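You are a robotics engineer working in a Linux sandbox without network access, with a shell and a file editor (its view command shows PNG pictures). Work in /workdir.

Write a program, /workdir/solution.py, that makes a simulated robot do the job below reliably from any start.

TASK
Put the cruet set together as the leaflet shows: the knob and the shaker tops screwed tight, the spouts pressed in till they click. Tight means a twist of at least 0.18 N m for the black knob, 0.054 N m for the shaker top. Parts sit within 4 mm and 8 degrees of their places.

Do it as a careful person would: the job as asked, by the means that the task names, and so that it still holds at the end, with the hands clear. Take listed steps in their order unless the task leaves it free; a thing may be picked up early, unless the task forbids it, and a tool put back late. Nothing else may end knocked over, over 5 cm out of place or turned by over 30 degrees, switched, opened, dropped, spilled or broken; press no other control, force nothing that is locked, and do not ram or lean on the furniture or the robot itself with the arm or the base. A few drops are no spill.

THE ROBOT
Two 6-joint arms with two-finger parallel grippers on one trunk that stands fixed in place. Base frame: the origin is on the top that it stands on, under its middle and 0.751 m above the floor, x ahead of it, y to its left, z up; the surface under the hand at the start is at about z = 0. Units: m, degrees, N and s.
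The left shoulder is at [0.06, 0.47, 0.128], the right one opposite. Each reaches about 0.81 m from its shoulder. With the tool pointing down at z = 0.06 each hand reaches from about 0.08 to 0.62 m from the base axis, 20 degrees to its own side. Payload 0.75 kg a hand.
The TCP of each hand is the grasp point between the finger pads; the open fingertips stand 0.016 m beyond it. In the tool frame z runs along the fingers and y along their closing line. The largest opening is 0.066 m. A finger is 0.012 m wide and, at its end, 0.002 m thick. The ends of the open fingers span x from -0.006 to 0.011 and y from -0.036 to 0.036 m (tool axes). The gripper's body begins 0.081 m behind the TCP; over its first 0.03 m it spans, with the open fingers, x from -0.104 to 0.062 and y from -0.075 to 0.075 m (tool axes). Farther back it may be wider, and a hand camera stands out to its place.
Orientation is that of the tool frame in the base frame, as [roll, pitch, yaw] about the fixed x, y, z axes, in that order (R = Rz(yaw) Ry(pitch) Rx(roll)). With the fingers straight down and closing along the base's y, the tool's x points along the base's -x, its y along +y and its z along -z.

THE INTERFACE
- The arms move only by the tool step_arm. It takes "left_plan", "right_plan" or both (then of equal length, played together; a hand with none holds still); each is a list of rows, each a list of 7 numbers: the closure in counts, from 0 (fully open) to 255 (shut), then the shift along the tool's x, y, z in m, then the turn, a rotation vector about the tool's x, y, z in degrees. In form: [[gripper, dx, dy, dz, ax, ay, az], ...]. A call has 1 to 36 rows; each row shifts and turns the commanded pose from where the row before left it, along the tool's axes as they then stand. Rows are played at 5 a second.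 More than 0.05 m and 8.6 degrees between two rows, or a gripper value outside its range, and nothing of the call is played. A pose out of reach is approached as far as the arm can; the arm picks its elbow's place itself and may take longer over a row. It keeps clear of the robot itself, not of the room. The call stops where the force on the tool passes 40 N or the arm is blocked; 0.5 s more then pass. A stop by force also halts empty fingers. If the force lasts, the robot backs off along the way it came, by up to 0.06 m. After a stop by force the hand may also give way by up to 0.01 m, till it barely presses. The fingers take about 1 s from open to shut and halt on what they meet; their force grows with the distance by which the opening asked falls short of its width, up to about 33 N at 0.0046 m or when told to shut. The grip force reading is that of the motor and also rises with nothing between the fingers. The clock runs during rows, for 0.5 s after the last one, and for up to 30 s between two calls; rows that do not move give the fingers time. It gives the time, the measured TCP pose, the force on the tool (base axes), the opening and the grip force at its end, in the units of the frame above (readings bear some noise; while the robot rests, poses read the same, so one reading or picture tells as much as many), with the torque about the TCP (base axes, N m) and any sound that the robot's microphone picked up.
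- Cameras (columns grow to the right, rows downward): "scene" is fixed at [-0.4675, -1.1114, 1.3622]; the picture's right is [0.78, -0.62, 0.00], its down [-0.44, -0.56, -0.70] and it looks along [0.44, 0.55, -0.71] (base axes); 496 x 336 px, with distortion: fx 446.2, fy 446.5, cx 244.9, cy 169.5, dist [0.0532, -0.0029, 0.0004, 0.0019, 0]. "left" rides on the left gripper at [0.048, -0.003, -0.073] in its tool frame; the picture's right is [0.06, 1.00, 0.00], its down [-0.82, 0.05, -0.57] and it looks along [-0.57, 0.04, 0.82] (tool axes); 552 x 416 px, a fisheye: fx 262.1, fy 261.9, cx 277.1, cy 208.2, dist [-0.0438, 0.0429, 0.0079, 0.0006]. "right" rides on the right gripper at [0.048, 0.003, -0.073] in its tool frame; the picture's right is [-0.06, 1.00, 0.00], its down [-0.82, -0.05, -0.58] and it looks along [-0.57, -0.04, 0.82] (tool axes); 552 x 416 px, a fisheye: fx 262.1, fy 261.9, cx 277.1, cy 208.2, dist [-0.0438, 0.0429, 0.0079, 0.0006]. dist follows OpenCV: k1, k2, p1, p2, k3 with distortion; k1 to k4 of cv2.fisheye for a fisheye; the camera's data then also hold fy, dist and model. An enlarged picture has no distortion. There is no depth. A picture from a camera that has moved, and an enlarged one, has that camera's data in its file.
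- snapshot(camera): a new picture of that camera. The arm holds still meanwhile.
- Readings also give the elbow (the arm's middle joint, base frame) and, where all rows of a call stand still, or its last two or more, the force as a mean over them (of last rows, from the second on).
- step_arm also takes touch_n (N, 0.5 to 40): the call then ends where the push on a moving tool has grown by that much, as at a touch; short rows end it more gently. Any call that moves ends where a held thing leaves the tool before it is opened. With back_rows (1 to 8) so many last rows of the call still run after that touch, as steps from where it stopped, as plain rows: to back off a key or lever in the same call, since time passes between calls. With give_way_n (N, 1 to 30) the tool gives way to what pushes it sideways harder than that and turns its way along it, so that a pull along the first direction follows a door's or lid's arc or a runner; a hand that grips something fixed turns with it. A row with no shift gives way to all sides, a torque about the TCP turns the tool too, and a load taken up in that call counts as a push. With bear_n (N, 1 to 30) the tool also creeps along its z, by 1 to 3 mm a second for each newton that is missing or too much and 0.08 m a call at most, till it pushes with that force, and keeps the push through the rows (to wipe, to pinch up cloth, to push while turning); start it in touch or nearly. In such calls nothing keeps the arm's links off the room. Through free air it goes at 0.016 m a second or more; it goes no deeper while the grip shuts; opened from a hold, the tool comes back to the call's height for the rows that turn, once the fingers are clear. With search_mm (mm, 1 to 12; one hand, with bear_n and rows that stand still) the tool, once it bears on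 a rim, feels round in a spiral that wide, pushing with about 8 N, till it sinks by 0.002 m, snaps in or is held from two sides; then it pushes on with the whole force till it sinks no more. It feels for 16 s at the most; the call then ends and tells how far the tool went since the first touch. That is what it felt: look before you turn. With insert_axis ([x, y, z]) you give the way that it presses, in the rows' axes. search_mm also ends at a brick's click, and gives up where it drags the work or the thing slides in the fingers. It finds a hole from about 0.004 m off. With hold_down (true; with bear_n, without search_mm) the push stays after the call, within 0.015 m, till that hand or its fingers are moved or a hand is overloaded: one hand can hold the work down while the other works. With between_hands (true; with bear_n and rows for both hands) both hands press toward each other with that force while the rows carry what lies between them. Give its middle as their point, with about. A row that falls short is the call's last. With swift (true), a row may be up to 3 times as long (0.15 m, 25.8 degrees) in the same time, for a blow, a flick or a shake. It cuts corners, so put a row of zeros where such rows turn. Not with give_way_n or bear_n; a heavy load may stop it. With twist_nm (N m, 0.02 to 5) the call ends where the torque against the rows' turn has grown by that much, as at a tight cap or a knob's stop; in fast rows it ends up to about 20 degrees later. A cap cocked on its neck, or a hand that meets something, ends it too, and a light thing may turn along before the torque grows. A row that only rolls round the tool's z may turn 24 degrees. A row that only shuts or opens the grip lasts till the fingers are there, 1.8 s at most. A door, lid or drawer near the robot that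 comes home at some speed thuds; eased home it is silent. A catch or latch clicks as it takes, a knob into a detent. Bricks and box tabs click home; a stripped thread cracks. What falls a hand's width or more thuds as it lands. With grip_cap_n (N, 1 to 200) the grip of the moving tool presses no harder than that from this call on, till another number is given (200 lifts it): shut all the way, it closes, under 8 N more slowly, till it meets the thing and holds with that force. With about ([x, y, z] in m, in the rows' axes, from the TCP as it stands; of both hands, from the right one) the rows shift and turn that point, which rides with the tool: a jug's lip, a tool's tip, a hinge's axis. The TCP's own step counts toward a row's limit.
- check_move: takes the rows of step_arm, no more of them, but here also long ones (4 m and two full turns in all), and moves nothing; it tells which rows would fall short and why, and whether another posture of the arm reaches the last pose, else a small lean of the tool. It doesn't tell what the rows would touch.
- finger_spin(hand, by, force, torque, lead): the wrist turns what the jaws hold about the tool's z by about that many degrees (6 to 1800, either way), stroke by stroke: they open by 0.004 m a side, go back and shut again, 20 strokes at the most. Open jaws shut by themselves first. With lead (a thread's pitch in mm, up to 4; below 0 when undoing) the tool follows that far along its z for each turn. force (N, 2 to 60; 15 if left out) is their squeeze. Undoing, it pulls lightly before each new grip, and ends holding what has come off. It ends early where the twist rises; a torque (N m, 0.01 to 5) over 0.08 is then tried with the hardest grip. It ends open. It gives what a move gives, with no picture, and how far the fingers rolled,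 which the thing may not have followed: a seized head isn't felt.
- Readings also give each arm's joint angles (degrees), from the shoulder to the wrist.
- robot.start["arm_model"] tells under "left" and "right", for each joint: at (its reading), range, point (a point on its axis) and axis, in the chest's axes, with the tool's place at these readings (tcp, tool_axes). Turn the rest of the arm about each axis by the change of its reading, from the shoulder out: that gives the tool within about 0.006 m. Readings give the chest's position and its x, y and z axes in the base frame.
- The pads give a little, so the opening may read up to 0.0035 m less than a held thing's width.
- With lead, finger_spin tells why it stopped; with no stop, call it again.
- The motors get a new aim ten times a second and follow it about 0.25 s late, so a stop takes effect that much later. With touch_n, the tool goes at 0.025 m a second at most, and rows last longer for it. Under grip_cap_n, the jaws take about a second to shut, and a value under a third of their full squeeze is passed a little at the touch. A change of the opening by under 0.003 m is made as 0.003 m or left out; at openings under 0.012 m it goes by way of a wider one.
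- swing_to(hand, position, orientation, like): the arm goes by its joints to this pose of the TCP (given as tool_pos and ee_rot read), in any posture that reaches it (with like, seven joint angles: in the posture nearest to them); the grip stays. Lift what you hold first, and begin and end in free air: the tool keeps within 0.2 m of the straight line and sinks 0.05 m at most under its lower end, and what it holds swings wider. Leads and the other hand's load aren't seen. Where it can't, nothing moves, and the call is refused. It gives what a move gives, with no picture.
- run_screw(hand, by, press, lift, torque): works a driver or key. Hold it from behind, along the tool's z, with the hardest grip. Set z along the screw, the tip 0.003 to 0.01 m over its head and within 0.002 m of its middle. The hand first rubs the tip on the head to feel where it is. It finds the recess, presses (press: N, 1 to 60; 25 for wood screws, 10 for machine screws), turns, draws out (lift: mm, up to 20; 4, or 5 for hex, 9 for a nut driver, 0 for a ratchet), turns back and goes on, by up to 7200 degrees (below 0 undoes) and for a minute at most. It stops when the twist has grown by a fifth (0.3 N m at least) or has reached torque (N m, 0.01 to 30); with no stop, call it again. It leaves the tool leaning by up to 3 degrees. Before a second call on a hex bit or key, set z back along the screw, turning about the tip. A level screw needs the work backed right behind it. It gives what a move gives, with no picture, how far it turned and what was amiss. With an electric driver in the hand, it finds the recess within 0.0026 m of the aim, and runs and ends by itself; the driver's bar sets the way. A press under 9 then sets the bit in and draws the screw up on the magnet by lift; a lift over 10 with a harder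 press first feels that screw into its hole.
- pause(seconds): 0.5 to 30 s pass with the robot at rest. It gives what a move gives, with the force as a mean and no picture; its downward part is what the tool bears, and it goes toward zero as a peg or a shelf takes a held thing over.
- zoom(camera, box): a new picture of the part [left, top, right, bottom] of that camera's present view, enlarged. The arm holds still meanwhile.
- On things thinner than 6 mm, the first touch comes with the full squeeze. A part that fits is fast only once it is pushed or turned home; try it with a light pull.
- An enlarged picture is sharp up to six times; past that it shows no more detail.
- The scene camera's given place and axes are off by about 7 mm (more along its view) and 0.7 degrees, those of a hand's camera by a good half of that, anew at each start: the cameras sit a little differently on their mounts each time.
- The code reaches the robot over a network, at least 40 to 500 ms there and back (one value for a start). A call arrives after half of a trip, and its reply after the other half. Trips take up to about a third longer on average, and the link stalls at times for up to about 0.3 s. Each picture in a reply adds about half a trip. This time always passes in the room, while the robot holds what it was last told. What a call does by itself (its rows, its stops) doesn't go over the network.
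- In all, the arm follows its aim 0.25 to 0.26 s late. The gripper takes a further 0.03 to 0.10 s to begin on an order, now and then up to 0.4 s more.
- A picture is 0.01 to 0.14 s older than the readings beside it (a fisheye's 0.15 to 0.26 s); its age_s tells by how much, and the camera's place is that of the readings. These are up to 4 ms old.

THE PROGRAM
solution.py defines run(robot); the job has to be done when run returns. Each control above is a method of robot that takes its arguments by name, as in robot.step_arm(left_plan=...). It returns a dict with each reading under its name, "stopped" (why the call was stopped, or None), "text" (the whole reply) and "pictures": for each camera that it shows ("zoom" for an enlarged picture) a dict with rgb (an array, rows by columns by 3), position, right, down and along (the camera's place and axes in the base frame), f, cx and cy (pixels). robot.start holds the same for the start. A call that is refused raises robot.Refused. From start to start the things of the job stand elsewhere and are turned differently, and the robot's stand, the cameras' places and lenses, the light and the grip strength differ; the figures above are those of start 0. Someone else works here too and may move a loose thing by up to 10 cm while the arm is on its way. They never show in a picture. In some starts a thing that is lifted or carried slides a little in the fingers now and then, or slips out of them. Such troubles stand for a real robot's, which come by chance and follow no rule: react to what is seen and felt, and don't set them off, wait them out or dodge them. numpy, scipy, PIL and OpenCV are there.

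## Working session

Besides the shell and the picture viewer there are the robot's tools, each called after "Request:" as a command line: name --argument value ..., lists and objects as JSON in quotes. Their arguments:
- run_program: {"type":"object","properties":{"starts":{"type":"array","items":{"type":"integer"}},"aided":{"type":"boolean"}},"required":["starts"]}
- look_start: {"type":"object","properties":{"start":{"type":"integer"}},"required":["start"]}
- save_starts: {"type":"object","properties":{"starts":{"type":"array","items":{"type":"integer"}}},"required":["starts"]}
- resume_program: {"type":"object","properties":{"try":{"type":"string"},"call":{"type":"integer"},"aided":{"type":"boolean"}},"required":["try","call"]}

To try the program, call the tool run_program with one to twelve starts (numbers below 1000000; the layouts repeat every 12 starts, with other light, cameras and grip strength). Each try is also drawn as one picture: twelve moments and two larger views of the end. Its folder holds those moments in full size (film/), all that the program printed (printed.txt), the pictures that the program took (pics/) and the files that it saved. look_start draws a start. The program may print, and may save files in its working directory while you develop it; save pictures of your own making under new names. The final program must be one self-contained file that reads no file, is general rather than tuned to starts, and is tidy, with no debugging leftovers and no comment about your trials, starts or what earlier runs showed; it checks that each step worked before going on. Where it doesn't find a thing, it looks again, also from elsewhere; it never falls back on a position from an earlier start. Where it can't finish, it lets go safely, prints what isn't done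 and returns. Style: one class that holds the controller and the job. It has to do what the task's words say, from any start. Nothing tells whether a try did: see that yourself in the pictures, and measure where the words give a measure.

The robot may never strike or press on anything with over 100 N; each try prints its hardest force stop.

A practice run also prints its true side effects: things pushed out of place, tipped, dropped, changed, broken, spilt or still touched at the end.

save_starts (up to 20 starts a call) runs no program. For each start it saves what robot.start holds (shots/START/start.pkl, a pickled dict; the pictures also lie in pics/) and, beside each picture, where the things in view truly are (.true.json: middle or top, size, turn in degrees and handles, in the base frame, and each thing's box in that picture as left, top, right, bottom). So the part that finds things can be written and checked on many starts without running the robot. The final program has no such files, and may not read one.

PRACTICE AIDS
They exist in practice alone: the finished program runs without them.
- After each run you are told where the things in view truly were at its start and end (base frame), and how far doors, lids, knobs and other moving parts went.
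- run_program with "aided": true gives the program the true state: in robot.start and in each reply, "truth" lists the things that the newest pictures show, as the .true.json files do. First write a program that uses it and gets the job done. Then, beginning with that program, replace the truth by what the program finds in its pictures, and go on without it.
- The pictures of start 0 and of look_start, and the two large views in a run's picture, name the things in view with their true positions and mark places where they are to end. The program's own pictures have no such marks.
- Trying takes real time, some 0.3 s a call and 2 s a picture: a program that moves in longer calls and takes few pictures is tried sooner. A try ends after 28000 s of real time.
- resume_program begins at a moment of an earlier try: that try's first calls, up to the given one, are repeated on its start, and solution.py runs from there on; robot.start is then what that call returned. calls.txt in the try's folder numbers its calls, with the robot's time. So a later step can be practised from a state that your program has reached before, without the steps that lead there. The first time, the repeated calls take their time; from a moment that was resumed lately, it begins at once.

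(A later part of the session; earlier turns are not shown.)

```bash
cd /workdir; cat src/f_handle.py
```

```text
    # ------------------------------------------------------------------ looking closely

    def nearest_first(self, point):
        return sorted(self.arms, key=lambda arm: norm(point - arm.shoulder))

    def close_view(self, centre, radius, solids, worth):
        """An enlarged picture of a place from the direction of most worth, in a list that is empty if there is none."""
        points = centre + 0.5 * min(radius, 0.03) * np.vstack([heading(np.arange(5) * 0.4 * np.pi), UP])
        for arm in self.nearest_first(centre):
            if not arm.held and self.go_and_see(arm, points, worth, solids, 0.12 + radius):
                return [self.zoom(arm, centre, radius)]
        return []

    @staticmethod
    def from_a_new_side(views, centre, rise):
        """The worth of lines of sight: best at the given rise and square to those of the pictures so far."""
        sides = [unit((view.centre - centre)[:2]) for view in views]
        return lambda sights: -6 * (sights[:, 2] - rise) ** 2 - 2 * sum(dot(unit(sights[:, :2]), side) ** 2 for side in sides)

    def set_on_ground(self, thing):
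        """Make a thing's pose agree with its resting on what lies under it."""
        if thing.frame[2, 2] > np.cos(4 * DEG if thing.shape.turned else 1.5 * DEG):
            self.shift_thing(thing, np.zeros(3), turn_onto(thing.frame[:, 2], UP), middle_of(thing))
        if thing.shape.turned:
            gap = distance_to(self.scenery([thing.name]), thing.position + thing.shape.hull @ thing.frame.T, 0.02).min()
            thing.position = thing.position - UP * gap * (abs(gap) < 0.004)

    @staticmethod
    def shift_thing(thing, shift, rotation, pivot):
        thing.position, thing.frame = pivot + shift + rotation @ (thing.position - pivot), rotation @ thing.frame

    def turn_over(self, thing):
        self.shift_thing(thing, np.zeros(3), turn(np.pi * thing.frame[:, 0]), middle_of(thing))

    def inspect(self, thing):
        """Look at a thing from two sides or more and note exactly how it lies; tells whether it is there."""
        shape, centre, solids, views = thing.shape, middle_of(thing), self.scenery([thing.name]), []
        frames = LOOSE_ATTITUDES if shape.turned else turn_about(2, np.arange(-12, 13, 2) * DEG) @ thing.frame
        radius, reversible = shape.reach + 0.012, shape.name in ("stem", "collar")
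        for _ in range(2):
            views += self.close_view(centre, radius, solids, self.from_a_new_side(views, centre, 0.6))
        fit = self.fit_near(shape, centre, views, solids, frames, 0.011)
        if fit is None or fit.merit < 0.2 and fit.support < 0.5:
            return False
        if not self.convinces(fit) or shape.turned and not reversible and (fit.lead < 12 or fit.support < 0.62):
            end = unit(fit.frame[:, 2] * np.sign(fit.frame[2, 2] + 0.5) + 0.7 * UP)
            views += self.close_view(middle_of(fit), radius, solids, lambda sights: 4 * sights @ end)
            fit = self.fit_near(shape, middle_of(fit), views, solids, frames, 0.008)
        if fit is None or not self.convinces(fit):
            return False
        thing.position, thing.frame = fit.position, fit.frame
        if reversible and thing.frame[2, 2] < 0:
            self.turn_over(thing)
        if shape.turned:
            thing.frame = frame_along(thing.frame[:, 2])
        self.set_on_ground(thing)
        return True

    def locate(self, name):
        """A loose thing with its present pose; it is searched for if it is not where it was."""
        thing, arms = self.things.get(name), self.arms
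        if thing and not any(self.inspect(thing) for _ in range(1 if thing.shape.turned else 2)):
            arms = self.nearest_first(self.things.pop(name).position)
        self.search_for([name], arms)
        if name not in self.things:
            raise Setback("the %s is nowhere to be seen" % name)
        return self.things[name]

    def locate_set(self):
        """Measure again where the stand is; all that is on it counts as one thing meanwhile."""
        riders = [name for name in self.to_do()[:1] if self.fitted and self.is_put_in(self.things.get(name))]
        parts = {name: self.things.pop(name) for name in ["stand"] + self.fitted + riders}
        base = parts.get("rack", parts["stand"])
        origin, attitude = base.position, base.frame
        solids = np.vstack([self.solids_of(part) for part in parts.values()])
        solids = placed_solids(solids, -origin @ attitude, attitude.T)
        SHAPES["set"] = finish_shape(Record(**{**vars(base.shape), "name": "set", "solids": solids}))
        self.things["set"] = Record(name="set", shape=SHAPES["set"], position=origin, frame=attitude)
        try:
            found = self.locate("set")
        finally:
            self.things.pop("set", None)
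            self.things.update(parts)
        shift, twist = (found.position - origin) * [1, 1, 0], turn_vector(found.frame @ attitude.T) * UP
        trust = 0.4 if norm(shift) < 0.004 and norm(twist) < 1.2 * DEG else 1
        for part in parts.values():
            self.shift_thing(part, trust * shift, turn(trust * twist), origin)

    # ------------------------------------------------------------------ picking up and setting down

    def steer(self, arm, position, frame, tolerance, step=0.008, point=np.zeros(3)):
        """Move straight to a pose in free air, and correct until a point of the tool is where it should be."""
        for _ in range(4):
            self.move_straight(arm, position, frame, step)
            origin, attitude = self.pose(arm)
            if norm((origin + attitude @ point - position - frame @ point) * [1, 1, 0.6]) < tolerance:
                return

    @staticmethod
    def grasp_pose(thing, grasp, back=0.0):
        frame = thing.frame @ grasp.frame
        return thing.position + thing.frame @ grasp.position - back * frame[:, 2], frame

    def look_again(self, arm, thing, prior, span):
        """Correct a thing's pose by one enlarged picture from the hand that is at it."""
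        view = self.zoom(arm, middle_of(thing), thing.shape.reach + 0.01)
        view.slack = scatter(0.35)
        seen = self.refine(thing, [view], self.scenery([thing.name]), 1.5 * MM, prior, span)
        if seen.support < 0.45:
            raise Setback("the %s is not where it was" % thing.name)
        thing.position, thing.frame = seen.position, seen.frame
        if holder := self.holder_of(thing):
            self.hold(holder, thing)

    def reach_for(self, thing, grasp, back, prior):
        """Bring the open fingers round a thing, from some way back."""
        arm = grasp.arm
        self.travel(arm, inverse(arm, *self.grasp_pose(thing, grasp, back))[0])
        self.set_opening(arm, grasp.width + 2 * grasp.play)
        self.look_again(arm, thing, prior, 0.007)
        self.steer(arm, *self.grasp_pose(thing, grasp, 0.7 * grasp.retreat), 1.5 * MM)
        self.steer(arm, *self.grasp_pose(thing, grasp), 1.6 * MM)

    def grip(self, thing, grasp, force):
        """Shut the fingers; that centres the thing between them."""
        arm = grasp.arm
        arm.grasp = grasp
        self.set_opening(arm, 0, grip_cap_n=force)
        if not -4.5 * MM < arm.opening - grasp.width < 2.5 * MM or arm.opening < 2 * MM:
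            raise Setback("the %s was not gripped properly" % thing.name)
        position, frame = self.pose(arm)
        contact, across = thing.position + grasp.height * thing.frame[:, 2], frame[:, 1]
        axis = thing.frame[:, 2] - across * (thing.frame[:, 2] @ across)
        self.shift_thing(thing, across * ((position - contact) @ across), turn_onto(thing.frame[:, 2], axis), contact)
        self.hold(arm, thing)

    def pick(self, thing, grasp):
        """Take a thing and lift it clear."""
        arm = grasp.arm
        self.reach_for(thing, grasp, grasp.retreat, belief((2.5, 2.5, 1), 0.7))
        self.grip(thing, grasp, GRIP_FORCE if thing.shape.turned else HARD_GRIP)
        self.lift_out(arm, 0.025)
        self.check_grip(arm)

    def lift_out(self, arm, least):
        """Raise the held thing straight up, by so much at least and right out of its seat if it is in there."""
        thing = arm.held.thing
        if thing.name in STEPS and STEPS[thing.name].carrier in ("stand", *self.fitted):
            seat = self.seat_of(thing.name)
            if norm((thing.position - seat.position)[:2]) < 0.012:
                least = max(least, seat.depth + 2 * HOVER - self.height_over(arm, seat))
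        if least > 0:
            self.move_straight(arm, self.pose(arm)[0] + least * UP, step=0.007, free=False)

    def hand_over(self, giver, seconds):
        """Pass the held thing to the other hand, which takes it with one of the given grasps; tells whether one fits."""
        thing = giver.held.thing
        plan = self.plan_handover(thing, self.present_grasp(giver), seconds)
        if plan is None:
            return False
        self.travel(giver, plan.posture, step=0.026)
        self.check_grip(giver)
        self.reach_for(thing, plan.grasp, plan.grasp.retreat + STANDOFF, belief(2.5, 0.7))
        self.grip(thing, plan.grasp, GRIP_FORCE)
        self.release(giver, STANDOFF)
        self.rest(giver)
        self.check_grip(giver.other)
        return True

    def room_round(self, thing, rooms=(AMPLE, NARROW, TIGHT)):
        """The first of the rooms with which a thing can be gripped, or None."""
        return next((room for room in rooms if any(self.rank_grasps(arm, thing, room=room) for arm in self.arms)), None)

    def first_grasp(self, thing, goal=None, rise=0.0):
        """The best grasp that serves for taking a thing to a goal, else one from which the other hand can take it over."""
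        def best(*purpose):
            grasps = [grasp for arm in self.arms for grasp in self.rank_grasps(arm, thing, *purpose, room=room)[:8]]
            return sorted(grasps, key=lambda grasp: -grasp.merit)

        room = self.room_round(thing)
        if not room:
            raise Setback("there is no way to grip the %s" % thing.name)
        choices = best(goal, rise)[:1]
        if goal and thing.shape.turned and not (choices and choices[0].merit > 0.6):
            firsts = best()
            seconds = {arm.name: self.rank_grasps(arm.other, thing, goal, rise, room=None)[:24] for arm in self.arms}
            for first in firsts:
                if self.plan_handover(thing, first, seconds[first.arm.name]):
                    return first
        return (choices or best())[0]

    def loose_things(self, apart_from):
        return [self.things[name] for name in self.to_do() if name in self.things and self.things[name] is not apart_from]

    def in_the_way(self, thing):
        """The loose things that lean on a large one, or the fewest neighbours without which a thing could be gripped."""
        solids, middle = self.solids_of(thing), middle_of(thing)
        others = self.loose_things(thing)
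        others.sort(key=lambda other: 0.1 * norm(middle_of(other) - middle) - self.overlap(other, solids))
        if not thing.shape.turned and (leaning := [other for other in others if self.overlap(other, solids) > -0.002]):
            return leaning
        for group in [()] + [(other,) for other in others[:4]] + list(itertools.combinations(others[:3], 2)):
            for other in group:
                del self.things[other.name]
            room = self.room_round(thing, (NARROW,))
            self.things.update({other.name: other for other in group})
            if room:
                return group
        return ()

    def set_aside(self, things):
        """Move those of the things that can be gripped to free places; tells whether there were any."""
        things = [thing for thing in things if thing.shape.turned and self.room_round(thing)]
        for thing in things:
            thing = self.locate(thing.name)
            self.pick(thing, self.first_grasp(thing))
            self.park(self.holder_of(thing))
        return bool(things)

    def fetch(self, thing, goal, rise):
        """Get a thing into a hand that can lower it to a goal, passing it between the hands if need be; returns that arm."""
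        if not self.holder_of(thing):
            self.pick(thing, self.first_grasp(thing, goal, rise))
        for _ in range(4):
            arm = self.holder_of(thing)
            if self.plan_release(arm, goal, rise) is not None:
                return arm
            if not (thing.shape.turned and (self.hand_over(arm, self.rank_grasps(arm.other, thing, goal, rise, room=None)[:24])
                                            or self.hand_over(arm, self.rank_grasps(arm.other, thing, room=None)[:60]))):
                break
        self.park(self.holder_of(thing))
        raise Setback("the %s cannot be put in place as it was held" % thing.name)

    @staticmethod
    def has_load(arm):
        return arm.held and arm.opening > max(arm.grasp.width - 5 * MM, 2 * MM)

    def spin_seen(self, thing, view, solids):
        """The attitude of a thing that may have turned about its own axis between the fingers."""
        angles = np.arange(-100, 101, 2) * DEG
        frames = thing.frame @ turn_about(2, angles)
        votes = [self.edge_votes(Record(shape=thing.shape, position=thing.position, frame=frame), view, solids, 0.004)[0].max()
                 for frame in frames]
        return frames[np.argmax((np.array(votes) + 1) * (1 + 0.2 * np.exp(-abs(angles) / (15 * DEG))))]

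    def slid_fits(self, thing, view, solids, tool):
        """Fits of a held thing at the poses to which it may have slid or swivelled between the pads."""
        frames, middle = turn(np.outer(np.arange(-36, 37, 3) * DEG, tool[:, 1])) @ thing.frame, middle_of(thing)
        for along in np.linspace(-1, 1, 7) * min(0.6 * thing.shape.reach, 0.027):
            for guess in self.search(thing.shape, middle + along * thing.frame[:, 2], [view], frames, 0.01, solids, (-1, 1), 2):
                guess.position -= tool[:, 1] * ((middle_of(guess) - middle) @ tool[:, 1])
                yield self.refine(guess, [view], solids, 2 * MM, belief((5, 0.6, 5), (0.6, 5, 0.6), tool), 0.003)

    def check_grip(self, arm):
        """See whether the held thing is still in the fingers, and how it sits there."""
        thing, tool = arm.held.thing, self.pose(arm)[1]
        view = self.zoom(arm, middle_of(thing), thing.shape.reach + 0.016)
        if not self.has_load(arm):
            raise Setback("the %s has slipped out of the fingers" % thing.name)
        view.slack, solids = scatter(0.35), self.scenery([thing.name])
        if not thing.shape.turned:
            thing.frame = self.spin_seen(thing, view, solids)
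        fit = self.refine(thing, [view], solids, 1.5 * MM, belief((1.5, 0.6, 1.5), (0.6, 1.5, 1.5), tool), 0.004)
        if fit.support < (0.7 if thing.shape.turned else 0.55):
            slid = max(self.slid_fits(thing, view, solids, tool), key=lambda slid: slid.tally[0] @ [1, -0.45, 0])
            fit = slid if slid.support > max(fit.support + 0.03 + 4 / slid.tally[0, 1], 0.55) else fit
        if fit.support < 0.3 and thing.shape.turned:
            raise Setback("the %s does not sit well in the fingers" % thing.name)
        thing.position, thing.frame = fit.position, fit.frame
        self.hold(arm, thing)

    @staticmethod
    def tool_for(arm, position, frame):
        """The TCP pose that puts the held thing at a pose."""
        attitude = frame @ arm.held.frame.T
        return position - attitude @ arm.held.position, attitude

    def release(self, arm, standoff=0.0):
        """Let go, and back the fingers away from the thing."""
        arm.held = None
        self.set_opening(arm, arm.grasp.width + 2 * RELEASE_PLAY)
        position, frame = self.pose(arm)
        self.move_straight(arm, position - (arm.grasp.retreat + standoff) * frame[:, 2], frame, 0.008)

    def carry(self, arm, position, frame):
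        """Bring the held thing to a pose, the last part of the way from above; it may shift in the fingers meanwhile."""
        for _ in range(3):
            tool, attitude = self.tool_for(arm, position, frame)
            above, slack = inverse(arm, tool + np.array([[0.018], [0.009], [0]]) * UP, np.array([attitude] * 3))
            if slack.max() < -3 * DEG:
                raise Setback("the %s is out of reach of its place as it is held" % arm.held.thing.name)
            goal = above[np.argmax(slack > min(0, slack.max() - DEG))]
            self.travel(arm, goal, 0.02, 0.026 if arm.held.thing.shape.turned else 0.018)
            self.check_grip(arm)
            if norm(turn_vector(self.tool_for(arm, position, frame)[1] @ attitude.T)) < 6 * DEG:
                break
        self.move_straight(arm, *self.tool_for(arm, position, frame), 0.008)

    def set_down(self, arm, position, frame):
        thing = arm.held.thing
        self.carry(arm, position + 0.012 * UP, frame)
        self.move_straight(arm, *self.tool_for(arm, position - MM * UP, frame), 0.003, free=False)
        self.release(arm)
        thing.position = np.r_[thing.position[:2], position[2]]
        thing.frame = turn_onto(thing.frame[:, 2], frame[:, 2]) @ thing.frame

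    def park(self, arm):
        """Set the held thing down on a free patch of a board, upright if the grasp allows."""
        thing, shape = arm.held.thing, arm.held.thing.shape
        solids = self.scenery([thing.name])
        spots = np.vstack([self.things[name].position + self.random.uniform((-0.1, -0.085, 0.01), (0.1, 0.085, 0.01), (60, 3))
                           @ self.things[name].frame.T for name in BOARDS])
        room = distance_to(solids[solids[:, 2] > 0.008], spots + 0.01 * UP, 0.1) - 0.15 * norm(spots - arm.shoulder)
        for lying, spot in itertools.product((False, True)[:1 + shape.turned], spots[np.argsort(-room)[:12]]):
            yaw = self.random.uniform(0, 2 * np.pi)
            frame = frame_along(heading(yaw)) if lying else turn_about(2, yaw)
            position = spot - frame @ shape.middle * [1, 1, 0] - UP * (shape.hull @ frame[2]).min()
            frame = self.plan_release(arm, Record(position=position, frame=frame), 0.02)
            raised = Record(shape=shape, position=position + 0.006 * UP, frame=frame)
            if frame is not None and self.overlap(raised, solids) < -0.004:
                return self.set_down(arm, position, frame)
        self.put_down_here(arm)

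    def put_down_here(self, arm):
        """Lower the held thing straight down until it or the hand is about to touch, and let go."""
        position, frame = self.pose(arm)
        path, slack = inverse(arm, position - np.arange(0, position[2], 0.003)[:, None] * UP, frame)
        clear = (self.clearance(arm, path, self.moving_balls(arm), self.obstacles(arm)) > 0) & (slack > -3 * DEG)
        self.follow(arm, path[:np.argmin(np.r_[clear, False]) + 1], free=False)
        self.release(arm)

    # ------------------------------------------------------------------ putting parts in place

    def register(self, views, thing):
        """Correct pictures from one camera pose so that a thing lies in them where it is believed to be."""
        views[0].slack = scatter(2.2)
        fit = self.refine(thing, views[:1], self.scenery([thing.name]), 1.2 * MM, belief(0.01, 0.01))
        if fit.support < 0.3 or fit.tally[0, 1] < 8:
            return []
        for view in views:
            view.centre, view.slack = view.centre - fit.shifts[0][0], fit.shifts[0][1] + scatter(0.1)
        return views

    def sight_in(self, arm, seat):
        """Measure where the held part hangs against its seat, from two sides."""
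        part, views = arm.held.thing, []
        mouth = seat.position + seat.depth * seat.frame[:, 2]
        if part.name == "rack":
            mouth = mouth + RACK_PLATE * UP
        points = np.vstack([mouth + 0.012 * heading(np.arange(6) * np.pi / 3) + height * UP for height in (-0.004, 0.022)])
        solids = self.scenery([part.name, seat.carrier.name])
        for camera in [arm] * part.shape.turned + [arm.other] * 3:
            worth = self.from_a_new_side(views, mouth, 0.3 * part.shape.turned)
            if camera is not arm and not self.go_and_see(camera, points, worth, solids, 0.2):
                break
            pictures = [self.zoom(camera, mouth + 0.005 * UP, 0.036)]
            if part.shape.reach > 0.03 and camera is not arm:
                pictures.append(self.zoom(camera, middle_of(part), part.shape.reach + 0.008))
            views += self.register(pictures, seat.carrier)
            if views:
                fit = self.refine(part, views, self.scenery([part.name]), 1.2 * MM, belief(3, 1.2), 0.006)
                if fit.support < 0.64 and part.shape.turned and camera is not arm:
                    wide = self.refine(part, views, self.scenery([part.name]), 2 * MM, belief(9, 3), 0.016)
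                    fit = wide if wide.support > fit.support + 0.04 else fit
                lever = np.hstack([np.eye(3), skew(middle_of(fit) - mouth)])[:2]
                exact = np.linalg.eigvalsh(lever @ fit.spread @ lever.T).max() < (0.65 * MM) ** 2
                if exact and camera is not arm and fit.support > (0.53 if part.shape.turned else 0.4):
                    self.shift_thing(part, np.zeros(3), fit.frame @ part.frame.T, self.pose(arm)[0])
                    self.hold(arm, part)
                    seat.position = seat.position + part.position - fit.position
                    return
        raise Setback("the %s cannot be seen over its place" % part.name)

    def line_up(self, arm, name):
        """Bring the held part exactly over its seat; returns the seat, turned as the part is."""
        seat = self.seat_of(name)
        seat.frame = self.plan_release(arm, seat, seat.depth + HOVER)
        rise = seat.depth + (HOVER if arm.held.thing.shape.turned else 3 * HOVER)
        self.carry(arm, seat.position + rise * UP, seat.frame)
        self.sight_in(arm, seat)
        self.steer(arm, *self.tool_for(arm, seat.position + (seat.depth + 0.004) * UP, seat.frame), MM, point=arm.held.position)
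        return seat

    @staticmethod
    def height_over(arm, seat):
        return (arm.held.thing.position - seat.position) @ seat.frame[:, 2]

    def lower(self, arm, seat, height, step):
        """Lower the held part to a height over its seat; returns by how much it falls short."""
        self.move_straight(arm, *self.tool_for(arm, seat.position + height * seat.frame[:, 2], seat.frame), step, free=False)
        return self.height_over(arm, seat) - height

    def circle(self, arm, seat, height, radius):
        """Rub the held part once round a small circle while aiming at a height over its seat."""
        position, frame = self.tool_for(arm, seat.position + height * seat.frame[:, 2], seat.frame)
        around = np.vstack([heading(self.random.uniform(0, 2 * np.pi) + np.arange(10) * np.pi / 4), np.zeros(3)]) * radius
        self.follow(arm, inverse(arm, position + around, frame)[0], free=False)

    def square_up(self, arm, seat, height):
        """Turn the held part to match its seat again; it may have turned between the pads on its way down the rod."""
        part = arm.held.thing
        position, frame = part.position, part.frame
        self.check_grip(arm)
        part.position, part.frame = position, turn(turn_vector(part.frame @ frame.T) * UP) @ frame
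        self.hold(arm, part)
        self.lower(arm, seat, height, 0.004)

    def feed(self, arm, seat, goal, enough=0.0):
        """Lower the held part to a height over its seat in short steps, and rub it round where it catches above enough."""
        part = arm.held.thing
        while (height := self.height_over(arm, seat)) > goal + 2 * MM:
            stride = 0.009 if height > seat.depth - 0.02 else 0.014
            caught = self.lower(arm, seat, max(height - stride, goal - 2.5 * MM), 0.004) > 2.2 * MM
            height = self.height_over(arm, seat)
            for radius, deeper in RUBS:
                if caught and height > goal + 2 * MM:
                    self.circle(arm, seat, height - deeper, radius)
                    caught = self.height_over(arm, seat) > max(height - 2.2 * MM, goal + 2 * MM)
            if caught and self.height_over(arm, seat) > max(goal + 2 * MM, enough):
                raise Setback("the %s does not go into its place" % part.name)
            if caught:
                return
            if height < seat.depth - 2 * MM:
                offset = part.position - seat.position
                seat.position += 0.5 * (offset - seat.frame[:, 2] * (offset @ seat.frame[:, 2]))

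    def press_in(self, part, seat):
        """Push a part down ever harder till it is home, clicks or cannot be pushed harder; tells whether it clicked."""
        if (arm := self.holder_of(part)) and part.shape.name == "spout" and arm.grasp.height < NOZZLE_FOOT:
            self.release(arm)
            self.see_in_seat(part)
        if not self.holder_of(part):
            grasp = self.first_grasp(part)
            self.reach_for(part, grasp, grasp.retreat, belief(2, 1))
            self.grip(part, grasp, GRIP_FORCE)
        arm, push, clicked, spare = self.holder_of(part), 6, False, 3
        self.set_opening(arm, 0, grip_cap_n=HARD_GRIP)
        stroke = self.begin_stroke(arm)
        while push < 37 and spare and not clicked and self.reply[arm.name + "_ft_force"][2] < 32:
            height = self.height_over(arm, seat)
            stroke.position[2] = self.pose(arm)[0][2]
            self.swing(stroke, 0.0, push)
            clicked = "snap" in str(self.reply.get("heard"))
            if part.name == "liner" and self.height_over(arm, seat) > max(height - 3 * MM, MM):
                self.wring(stroke, seat, push)
            if self.height_over(arm, seat) > height - 4 * MM:
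                push += 3
            spare -= part.shape.name != "spout" and self.height_over(arm, seat) < 2 * MM
        self.follow(arm, [self.joints(arm)], free=False)
        if self.height_over(arm, seat) > STARTED[part.shape.name]:
            raise Setback("the %s cannot be pressed in" % part.name)
        return clicked
```

```bash
cd /workdir; cat src/h_job.py src/e_grasp.py src/a_world.py
```

```text
    # ------------------------------------------------------------------ the job

    def work_place(self, stand):
        """The roomiest pose near the work place for the stand, and the loose things that are in the way there."""
        poses = [Record(shape=stand.shape, position=WORK_PLACE + np.array([x, y, 0]) * MM, frame=np.eye(3))
                 for x, y in itertools.product(range(-10, 11, 5), range(-30, 31, 6))]
        around = self.scenery(["stand"])[1:]
        best = min(poses, key=lambda pose: max(self.overlap(pose, around), -0.012) + 0.1 * norm(pose.position - WORK_PLACE))
        solids = placed_solids(stand.shape.solids, best.position, best.frame)
        return best, [thing for thing in self.loose_things(stand) if self.overlap(thing, solids) > -0.006]

    def starts_afresh(self):
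        """Every third attempt at a step begins with empty hands."""
        return self.setbacks % 3 == 0

    def empty_hands(self, apart_from=None):
        for arm in self.arms:
            if arm.held and arm.held.thing is not apart_from:
                self.park(arm)
                self.withdraw(arm)

    def place_stand(self):
        """Bring the stand to the work place, with its front toward the robot."""
        stand = self.things.get("stand")
        self.empty_hands(None if self.starts_afresh() else stand)
        if not self.holder_of(stand):
            stand = self.locate("stand")
            if self.at_work_place(stand):
                return
        goal, in_the_way = self.work_place(stand)
        if not self.holder_of(stand):
            self.set_aside(in_the_way)
            self.set_aside(self.in_the_way(stand))
        arm = self.fetch(stand, goal, 0.02)
        self.set_down(arm, goal.position, goal.frame)
        if not self.at_work_place(self.locate("stand"), 1.5):
            raise Setback("the stand is not at the work place")

    @staticmethod
    def at_work_place(stand, slack=1):
        errors = np.r_[(stand.position - WORK_PLACE) / MM, turn_vector(stand.frame) / DEG]
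        return np.all(abs(errors) < slack * np.array([17, 35, 10, 1, 1, 8]))

    def misfit(self, name, pose, slack=1):
        """How high a part stands over its seat, or infinity if it is not upright in it, within so many times the tolerance."""
        seat = self.seat_of(name)
        offset = (pose.position - seat.position) @ seat.frame
        upright = angle_between(pose.frame[:, 2], seat.frame[:, 2]) < slack * 8 * DEG and norm(offset[:2]) < slack * 0.004
        return offset[2] if upright else np.inf

    def is_started(self, part):
        """Whether a part is so far in its seat that it would take its carrier along if it were lifted."""
        return part.shape.name in STARTED and STEPS[part.name].carrier in ("stand", *self.fitted) \
            and self.misfit(part.name, part, 2.5) < STARTED[part.shape.name]

    def is_put_in(self, part):
        """Whether a part was last known to stand in its seat, home or not."""
        return part and not self.holder_of(part) and (self.misfit(part.name, part, 2.5) < 0.012 or self.is_started(part))

    def fit_in_seat(self, part, seat, views):
        """The best fit of a part that stands in its seat at any height."""
        solids, heights = self.scenery([part.name]), np.arange(0, STARTED.get(part.shape.name, 0) + 0.008, 0.006)
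        fits = [self.refine(Record(shape=part.shape, position=seat.position + height * UP, frame=seat.frame),
                            views, solids, 1.2 * MM, belief((1, 1, 4), 2), 0.004) for height in heights]
        return max(fits, key=lambda fit: fit.tally.sum(0) @ [1, -0.55, 0])

    def see_in_seat(self, part):
        """Measure from the side how high a part stands over its seat; infinity if it is not seen upright in it."""
        name, seat, views = part.name, self.seat_of(part.name), []
        camera = max(self.arms, key=lambda arm: norm(self.pose(arm)[0] - seat.position))
        top = seat.position + (part.shape.height + np.clip(part.position[2] - seat.position[2], 0, seat.depth)) * UP
        mouth = seat.position + min(seat.depth, part.shape.height) * UP
        points, solids = np.linspace(mouth + 0.002 * UP, top + 0.002 * UP, 6), self.scenery([name, seat.carrier.name, "stand"])
        marks = [seat.carrier] * (name != "knob") + [self.things[other] for other in self.fitted[::-1]]
        for look in range(3):
            if look and not self.go_and_see(camera, points, self.from_a_new_side(views, top, 0.3), solids, 0.2):
                camera = camera.other
            elif self.unblocked(self.preview(camera, self.joints(camera)), points, solids).mean() > 0.8:
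                pictures = [self.zoom(camera, (mouth + top) / 2, max(norm(top - mouth) / 2 + 0.015, part.shape.reach, 0.036))]
                views += next(filter(None, (self.register(pictures, mark) for mark in marks)), [])
            if views:
                fit = self.fit_in_seat(part, seat, views)
                height = self.misfit(name, fit)
                shown = fit.support + min(self.tint_share(fit, views, self.scenery([name])), 0.12) > 0.6
                if shown and height > -0.005 and (height < SEATED or len(views) > 1):
                    if height < np.inf:
                        part.position, part.frame = seat.position + height * seat.frame[:, 2], seat.frame
                    return height
        return np.inf

    def find_part(self, name):
        """A part that is not yet fitted, and how high it stands over its seat if it has been put in already."""
        part = self.things.get(name)
        if self.holder_of(part):
            return part, np.inf
        if not part and self.setbacks:
            seat = self.seat_of(name)
            part = Record(name=name, shape=shape_of(name), position=seat.position, frame=seat.frame)
        if self.is_put_in(part) and (height := self.see_in_seat(part)) < np.inf:
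            self.things[name] = part
            return part, height
        part = self.locate(name)
        height = self.misfit(name, part, 2.5 if self.is_started(part) else 1)
        if height == np.inf and self.set_aside(self.in_the_way(part)):
            part = self.locate(name)
        return part, height

    def put_in(self, part):
        """Fetch a part and lower it into its seat as far as it goes without force; returns that seat and the height over it."""
        kind, seat = part.shape.name, self.seat_of(part.name)
        arm = self.fetch(part, seat, seat.depth + HOVER)
        seat = self.line_up(arm, part.name)
        if kind == "rack":
            self.feed(arm, seat, 2 * HOVER)
            self.square_up(arm, seat, 1.5 * HOVER)
        if kind in THREADS:
            self.feed(arm, seat, THREADS[kind].start)
        elif kind == "spout":
            self.feed(arm, seat, STARTED[kind] - 2 * MM, seat.depth - 1.2 * MM)
        elif kind == "liner":
            self.feed(arm, seat, STARTED[kind] - 5 * MM, seat.depth - 0.5 * MM)
        else:
            self.feed(arm, seat, 0, STARTED.get(kind, 0))
        return seat, self.height_over(arm, seat)

    def fit_part(self, name):
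        """Put a part in its place, unless it is there already, make it fast and see that it sits there."""
        kind = shape_of(name).name
        home, thread = SNAPPED if kind == "spout" else SEATED, THREADS.get(kind)
        self.empty_hands(None if self.starts_afresh() and shape_of(name).turned else self.things.get(name))
        self.locate_set()
        seat, (part, height) = self.seat_of(name), self.find_part(name)
        if height > STARTED.get(kind, SEATED):
            seat, height = self.put_in(part)
        if thread and (arm := self.holder_of(part)):
            self.screw_tight(part, thread.full_turn - self.start_thread(arm, seat), 0.0)
        elif thread:
            self.screw_tight(part, *np.array([max(height, 0), 2 * MM]) * thread.full_turn / thread.start)
        elif kind in STARTED and (height > home or kind == "spout") and self.press_in(part, seat):
            home = SEATED
        if arm := self.holder_of(part):
            self.release(arm)
        if kind == "knob":
            self.locate_set()
        if self.see_in_seat(part) > home:
            raise Setback("the %s does not sit in its place" % name)
        seat = self.seat_of(name)
        part.position, part.frame = seat.position, seat.frame
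        self.fitted.append(name)

    def back_off(self, arm):
        """Draw an empty hand back along its fingers, if that gains room."""
        position, frame = self.pose(arm)
        path = self.straight_path(arm, position - 0.05 * frame[:, 2], frame, 0.008)
        gaps = self.clearance(arm, np.vstack([self.joints(arm), path]), self.moving_balls(arm), self.obstacles(arm))
        if gaps[-1] > gaps[0] + MM and gaps.min() > min(gaps[0], 0) - 2 * MM:
            self.follow(arm, path, free=False)

    def recover(self):
        """After a setback: let go of what is not held well, and bring both hands up into free air."""
        self.call("pause", seconds=1)
        for arm in self.arms:
            if arm.closure == 255 and not self.has_load(arm):
                if arm.held:
                    arm.held.thing.position[2] = 0.01
                arm.held = None
                self.set_opening(arm, max(arm.opening + 2 * RELEASE_PLAY, arm.grasp.width))
        if all(arm.held for arm in self.arms):
            self.release(self.arms[0], STANDOFF)
        for arm in sorted(self.arms, key=lambda arm: bool(arm.held)):
            try:
                if arm.held and (arm.held.engaged or self.is_started(arm.held.thing)):
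                    self.release(arm)
                elif arm.held:
                    self.lift_out(arm, 0)
                else:
                    self.back_off(arm)
                self.withdraw(arm)
            except Setback:
                continue

    def persist(self, task, *arguments):
        """Do a step, and try again from what is seen then if it goes wrong."""
        for attempt in range(ATTEMPTS):
            self.setbacks = attempt
            try:
                if attempt:
                    self.recover()
                return task(*arguments)
            except Exception as setback:
                self.report(setback)
        raise Setback("too many setbacks")

    @staticmethod
    def report(setback):
        print("Setback:", setback)

    def clear_hands(self):
        self.recover()
        self.empty_hands()
        for arm in self.arms:
            self.rest(arm)

    def to_do(self):
        return [name for name in STEPS if name not in self.fitted]

    def assemble(self):
        try:
            self.persist(self.survey)
            self.persist(self.place_stand)
            for name in self.to_do():
                self.persist(self.fit_part, name)
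        except Setback as setback:
            print("Giving up (%s). Not in place: %s." % (setback, ", ".join(self.to_do())))
        try:
            self.persist(self.clear_hands)
        except Setback:
            print("The hands could not be brought clear.")

    # ------------------------------------------------------------------ planning grasps

    def seat_of(self, name):
        """Where a part belongs, by what is known of its carrier now."""
        step = STEPS[name]
        carrier, frame = self.things[step.carrier], self.things["stand"].frame
        mouth = carrier.position + carrier.frame @ (step.place + step.depth * UP)
        return Record(position=mouth - step.depth * frame[:, 2], frame=frame, depth=step.depth, carrier=carrier)

    def ease(self, arm, positions, frames, openings, shifts, solids, spare):
        """How well a hand can take poses and make the shifts from them: 1 at best, -inf without so much room to spare."""
        poses = positions + shifts
        q, slack = inverse(arm, poses, np.broadcast_to(frames, poses.shape + (3,)))
        slack = np.where((np.ptp(q, axis=0).max(-1) < 80 * DEG) & (frames[..., 2, 2] < 0.05), slack.min(0), -1)
        gap, openings = np.full(slack.shape, -1.0), np.broadcast_to(openings, slack.shape)
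        for opening in np.unique(openings):
            tried = (slack > max(spare, 0) / MM * DEG) & (openings == opening)
            gap[tried] = 0.008
            for postures in q:
                if tried.any():
                    gap[tried] = np.minimum(gap[tried], self.clearance(arm, postures[tried], hand_balls(opening), solids, 0.008))
                    tried &= gap > spare
        return np.where(gap > spare, 1 - (1 - gap / 0.008) ** 2 - 0.5 * np.exp(-abs(slack) / (8 * DEG)), -np.inf)

    def work_solids(self, name):
        """What a hand has to keep clear of while it handles a thing; it may come a little closer to the ground."""
        solids = self.scenery([name])
        solids[(solids[:, 2] < 0.006) & (solids[:, 12] > 0.1), 2] -= MM
        return solids

    def ease_at(self, arm, thing, goal, rise, grasps, yaws, play, spare=1.5 * MM):
        """The ease of each grasp, turned by each yaw round the thing's axis, with the thing at a goal."""
        spins = goal.frame @ turn_about(2, yaws)
        positions = goal.position + np.einsum("yij,gj->gyi", spins, [grasp.position for grasp in grasps])
        frames = spins @ np.array([grasp.frame for grasp in grasps])[:, None]
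        back = -frames[..., 2] * np.array([grasp.retreat for grasp in grasps])[:, None, None]
        shifts = np.array([0 * back, back / 2, back, 0 * back + rise / 2 * UP, 0 * back + rise * UP])
        openings = np.minimum([[grasp.width + 2 * play] for grasp in grasps], FULL_OPENING)
        return self.ease(arm, positions, frames, openings, shifts, self.work_solids(thing.name), spare), positions, frames

    @staticmethod
    def liking(shape, grasp):
        """The worth of a grasp by itself. A spout is pressed by its nozzle, and the camera should see the dipper's stalk."""
        worth = min(grasp.touch / 0.012, 1) - (grasp.lean / 100) ** 2 - 6 * abs(grasp.height - shape.middle[2])
        if shape.name == "spout" and grasp.height < NOZZLE_FOOT:
            worth -= 0.3 + 30 * (NOZZLE_FOOT - grasp.height)
        if shape.name == "dipper":
            worth -= 0.5 * np.exp(-((grasp.lean + 28) / 30) ** 2)
        return worth

    @staticmethod
    def carries_level(arm, thing, goal, rise, positions, frames):
        """For TCP poses on a wide thing: whether the arm can take it to a goal by the shorter turn without tilting it."""
        share = np.linspace(0, 1, 7)[:, None, None]
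        spins = turn_about(2, share * turn_vector(goal.frame @ thing.frame.T)[2])
        places = thing.position + share[..., None] * (goal.position - thing.position) + max(rise, 0.03) * UP
        q, slack = inverse(arm, places + apply(spins, positions - thing.position), spins @ frames)
        return (slack.min(0) > 0) & (abs(np.diff(q, axis=0)).max((0, -1)) < 80 * DEG)

    def rank_grasps(self, arm, thing, goal=None, rise=0.0, room=AMPLE):
        """Grasps with which an arm can lower a thing to a goal and, given the room, take it where it is; the best first."""
        grasps, yaws = grasp_options(thing.shape), np.arange(24) * 15 * DEG
        merit = np.zeros((len(grasps), len(yaws)))
        if room:
            merit, positions, frames = self.ease_at(arm, thing, thing, 0.025, grasps, yaws, *room)
            merit -= 1.2 * abs(frames[..., 2, 1])
            if goal and not thing.shape.turned:
                merit[~self.carries_level(arm, thing, goal, rise, positions, frames)] = -np.inf
            possible = np.flatnonzero(np.isfinite(merit).any(1))
            grasps, merit = [grasps[k] for k in possible], merit[possible]
        if goal and grasps:
            there = self.ease_at(arm, thing, goal, rise, grasps, yaws, RELEASE_PLAY)[0]
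            merit += there.max(1, keepdims=True) if thing.shape.turned else there
        for grasp, row in zip(grasps, merit):
            grasp.arm, grasp.play = arm, (room or AMPLE)[0]
            grasp.merit = row.max() + self.liking(thing.shape, grasp) + self.whim()
        ranked = [spun(grasp, yaws[row.argmax()]) for grasp, row in zip(grasps, merit) if np.isfinite(grasp.merit)]
        return sorted(ranked, key=lambda grasp: -grasp.merit)

    @staticmethod
    def present_grasp(arm):
        """The grasp as the held thing really sits in it."""
        return Record(**{**vars(arm.grasp), "position": -arm.held.position @ arm.held.frame, "frame": arm.held.frame.T})

    def plan_handover(self, thing, first, seconds):
        """A grasp for the other hand that fits beside the first one, and a pose in the air for passing the thing; or None."""
        giver, pairs = swept_balls(first, RELEASE_PLAY), []
        for second in seconds:
            taker, yaws = swept_balls(second, PICK_PLAY), np.arange(12) * 30 * DEG + np.arctan2(*first.frame[1::-1, 1])
            gaps = [(cdist(giver[:, :3], taker[:, :3] @ spin.T) - giver[:, 3:] - taker[:, 3]).min()
                    for spin in turn_about(2, yaws - np.arctan2(*second.frame[1::-1, 1]))]
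            pairs += [(second.merit + 100 * min(gap, 0.012), spun(second, yaw - np.arctan2(*second.frame[1::-1, 1])))
                      for gap, yaw in zip(gaps, yaws) if gap > 0.005]
        places = self.random.uniform((0.17, -0.2, 0.14), (0.42, 0.2, 0.33), (3000, 3))
        frames, solids = Rotation.random(3000, random_state=self.random).as_matrix(), self.scenery([thing.name])
        for _, second in sorted(pairs, key=lambda pair: -pair[0])[:12]:
            postures, merit = [], -2 * places[:, 2]
            for grasp in (first, second):
                tools = frames @ grasp.frame
                back = np.array([0, grasp.retreat + STANDOFF])[:, None, None] * tools[:, :, 2]
                q, slack = inverse(grasp.arm, places + frames @ grasp.position - back, np.array([tools] * 2))
                merit = merit + np.where(slack.min(0) > 6 * DEG, np.minimum(slack.min(0), 25 * DEG), -np.inf)
                postures.append(q)
            for k in np.argsort(-merit)[:min(np.isfinite(merit).sum(), 30)]:
                links = [self.arm_solids(grasp.arm, q[0, k])[len(HAND_SOLIDS):] for grasp, q in zip((first, second), postures)]
                if all(self.clearance(grasp.arm, q[:, k], hand_balls(FULL_OPENING), np.vstack([solids, other])).min() > 0.025
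                       for grasp, q, other in zip((first, second), postures, links[::-1])):
                    return Record(grasp=second, posture=postures[0][0, k])
        return None

    def plan_release(self, arm, goal, rise):
        """The attitude in which the held thing can best be lowered to a goal, or None."""
        held, grasp = arm.held, self.present_grasp(arm)
        yaws = np.arange(72 if held.thing.shape.turned else 1) * 5 * DEG
        ease, positions, frames = (part[0] for part in self.ease_at(arm, held.thing, goal, rise, [grasp], yaws, RELEASE_PLAY, 0))
        ease -= 0.08 * norm(inverse(arm, positions, frames)[0] - self.joints(arm))
        return goal.frame @ turn_about(2, yaws[ease.argmax()]) if np.isfinite(ease.max()) else None


# A solid is one row: centre (3), frame (9), half sizes (3), radius at the bottom and the top.
def box(low, high):
    low, high = np.array(low) * MM, np.array(high) * MM
    return np.r_[(low + high) / 2, np.eye(3).ravel(), (high - low) / 2, 0, 0]


def cone(bottom, top, radius, top_radius=None, at=(0, 0)):
    radii = [radius, radius if top_radius is None else top_radius]
    return np.r_[np.r_[at, (bottom + top) / 2] * MM, np.eye(3).ravel(),
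                 np.r_[0, 0, (top - bottom) / 2, radii] * MM]


def rod_between(start, end, radius):
    return np.r_[(start + end) / 2, frame_along(end - start).ravel(),
                 0, 0, norm(end - start) / 2, radius, radius]


def placed_solids(solids, position, frame):
    moved = np.array(solids, float)
    moved[:, :3] = position + moved[:, :3] @ frame.T
    moved[:, 3:12] = (frame @ moved[:, 3:12].reshape(-1, 3, 3)).reshape(-1, 9)
    return moved


def solid_distance(solid, points):
    local = (points - solid[:3]) @ solid[3:12].reshape(3, 3)
    half, (bottom, top) = solid[12:15], solid[15:]
    along = abs(local[..., 2]) - half[2]
    if bottom or top:
        slope = (top - bottom) / (2 * half[2])
        radius = (top + bottom) / 2 + slope * np.clip(local[..., 2], -half[2], half[2])
        across = (norm(local[..., :2]) - radius) / np.hypot(1, slope)
    else:
        x, y = abs(local[..., 0]) - half[0], abs(local[..., 1]) - half[1]
        across = np.where((x > 0) & (y > 0), np.hypot(x, y), np.maximum(x, y))
    return np.where((across > 0) & (along > 0), np.hypot(across, along), np.maximum(across, along))


def distance_to(solids, points, limit):
    """Signed distance from each point to the nearest solid, exact up to the limit."""
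    flat = points.reshape(-1, 3)
    nearest = np.full(len(flat), float(limit))
    if len(solids) and len(flat):
        extent = solids[:, 12:15] + solids[:, 15:].max(1)[:, None] * [1, 1, 0]
        extent = apply(abs(solids[:, 3:12]).reshape(-1, 3, 3), extent) + limit
        low, high = solids[:, :3] - extent, solids[:, :3] + extent
        x, y, z = np.ascontiguousarray(flat.T)
        for k in np.flatnonzero(((low < flat.max(0)) & (high > flat.min(0))).all(1)):
            near = np.flatnonzero((z < high[k, 2]) & (y > low[k, 1]) & (y < high[k, 1])
                                  & (x > low[k, 0]) & (x < high[k, 0]))
            if len(near):
                nearest[near] = np.minimum(nearest[near], solid_distance(solids[k], flat[near]))
    return nearest.reshape(points.shape[:-1])


def hidden_by(solids, eyes, points):
    """Which lines of sight from points to eyes pass through a solid, a little under its skin."""
    skin, hidden = 0.7 * MM, np.zeros(len(points), bool)
    sights = eyes - points
    halves = solids[:, 12:15] + solids[:, 15:].max(1)[:, None] * [1, 1, 0] - skin
    offsets = solids[:, None, :3] - points
    share = np.clip(dot(offsets, sights) / dot(sights, sights), 0, 1)
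    near = norm(offsets - share[..., None] * sights) < norm(halves)[:, None]
    for k in np.flatnonzero(near.any(1)):
        tried, frame = np.flatnonzero(near[k] & ~hidden), solids[k, 3:12].reshape(3, 3)
        start, way = -offsets[k, tried] @ frame, sights[tried] @ frame + 1e-12
        bounds = np.sort([(-halves[k] - start) / way, (halves[k] - start) / way], 0)
        enter, leave = np.maximum(bounds[0].max(1), 0), np.minimum(bounds[1].min(1), 1)
        hit = enter < leave
        if solids[k, 15:].any():
            closest = np.clip(-dot(start[:, :2], way[:, :2]) / dot(way[:, :2], way[:, :2]), enter, leave)
            probes = start + np.array([enter, closest, leave])[..., None] * way
            radius = np.interp(probes[..., 2], solids[k, 14] * np.array([-1, 1]), solids[k, 15:])
            hit &= (norm(probes[..., :2]) < radius - skin).any(0)
        hidden[tried] = hit
    return hidden


def finger_balls():
    """Balls (x, y, z, radius) that fill one finger, y counted from its tip's inner face."""
    balls = []
    for z in (14.5, 11, 7, 2, -4, -11, -20, -31, -44, -58):
        inner = 0.095 * (16 - z)
        radius = (np.interp(z, [-45, -33, 6, 16], [27, 24, 5.5, 2.5]) - inner) / 2
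        low = np.interp(z, [-45, -35, 0, 16], [-23, -19, -6, -1.5]) + radius
        high = np.interp(z, [-45, -35, 0, 16], [31, 23, 12, 8.5]) - radius
        balls += [(x, inner + radius, z, radius) for x in np.linspace(low, high, 3)]
    return np.array(balls) * MM


FINGER_BALLS = finger_balls()
BODY_BALLS = np.array(
    [(x, y, -85, 15) for x in (-7, 7) for y in range(-62, 63, 31)]
    + [(x, y, z, 8) for x in (-14, 14) for y in (-69, 69) for z in (-78, -92)]
    + [(32, 0, -82, 10), (52, 0, -80, 12), (-26, 0, -102, 14), (-45, 0, -114, 15), (-8, 0, -114, 28),
       (0, 0, -150, 34), (0, 0, -198, 40)]
    + [(x, y, z, 18) for x, z in ((-72, -118), (-92, -108)) for y in (-9, 9)]) * MM
HAND_SOLIDS = np.array([box((-23, -60, -72), (31, 60, 16)), box((-22, -76, -100), (64, 76, -70)),
                        box((-106, -24, -136), (22, 24, -92)), cone(-235, -130, 36)])
ROBOT_SOLIDS = np.array(
    [box((-2000, -2000, -200), (2000, 2000, 0)), cone(0, 95, 52),
     rod_between(np.array([0, 0, 0.07]), np.array([-0.17, 0, 0.64]), 0.025)]
    + [solid for y in (-470, 470) for solid in (cone(0, 12, 108, at=(60, y)), cone(0, 160, 68, at=(60, y)))])
# The robot refuses to bring a hand, as its motors read it, this near to the arm's own base.
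BASE_GUARD = {hand: cone(0, 60, 63, 78, at=(68, 470 * SIDE[hand])) for hand in HANDS}
GUARD_MARGIN = 0.031
# What the arms keep out of until the table has been looked at.
UNSEEN = np.array([box((60, -560, 0), (560, 560, 125)), box((170, -80, 0), (400, 80, 185)),
                   box((520, -300, 0), (800, 140, 130)), box((590, -300, 0), (800, 140, 275))])
# What lies round the work area, and the housings behind the arms' bases, are never looked at.
SURROUNDS = np.array([box((-300, -1200, 0), (500, -630, 300)), box((-300, 630, 0), (1200, 1200, 300)),
                      box((900, -1200, 0), (1200, 700, 300)),
                      box((-220, -630, 0), (-10, -330, 150)), box((-220, 330, 0), (-10, 630, 150))])


def hand_balls(opening):
    finger = FINGER_BALLS + [0, opening / 2, 0, 0]
    return np.vstack([finger, finger * [1, -1, 1, 1], BODY_BALLS])
```

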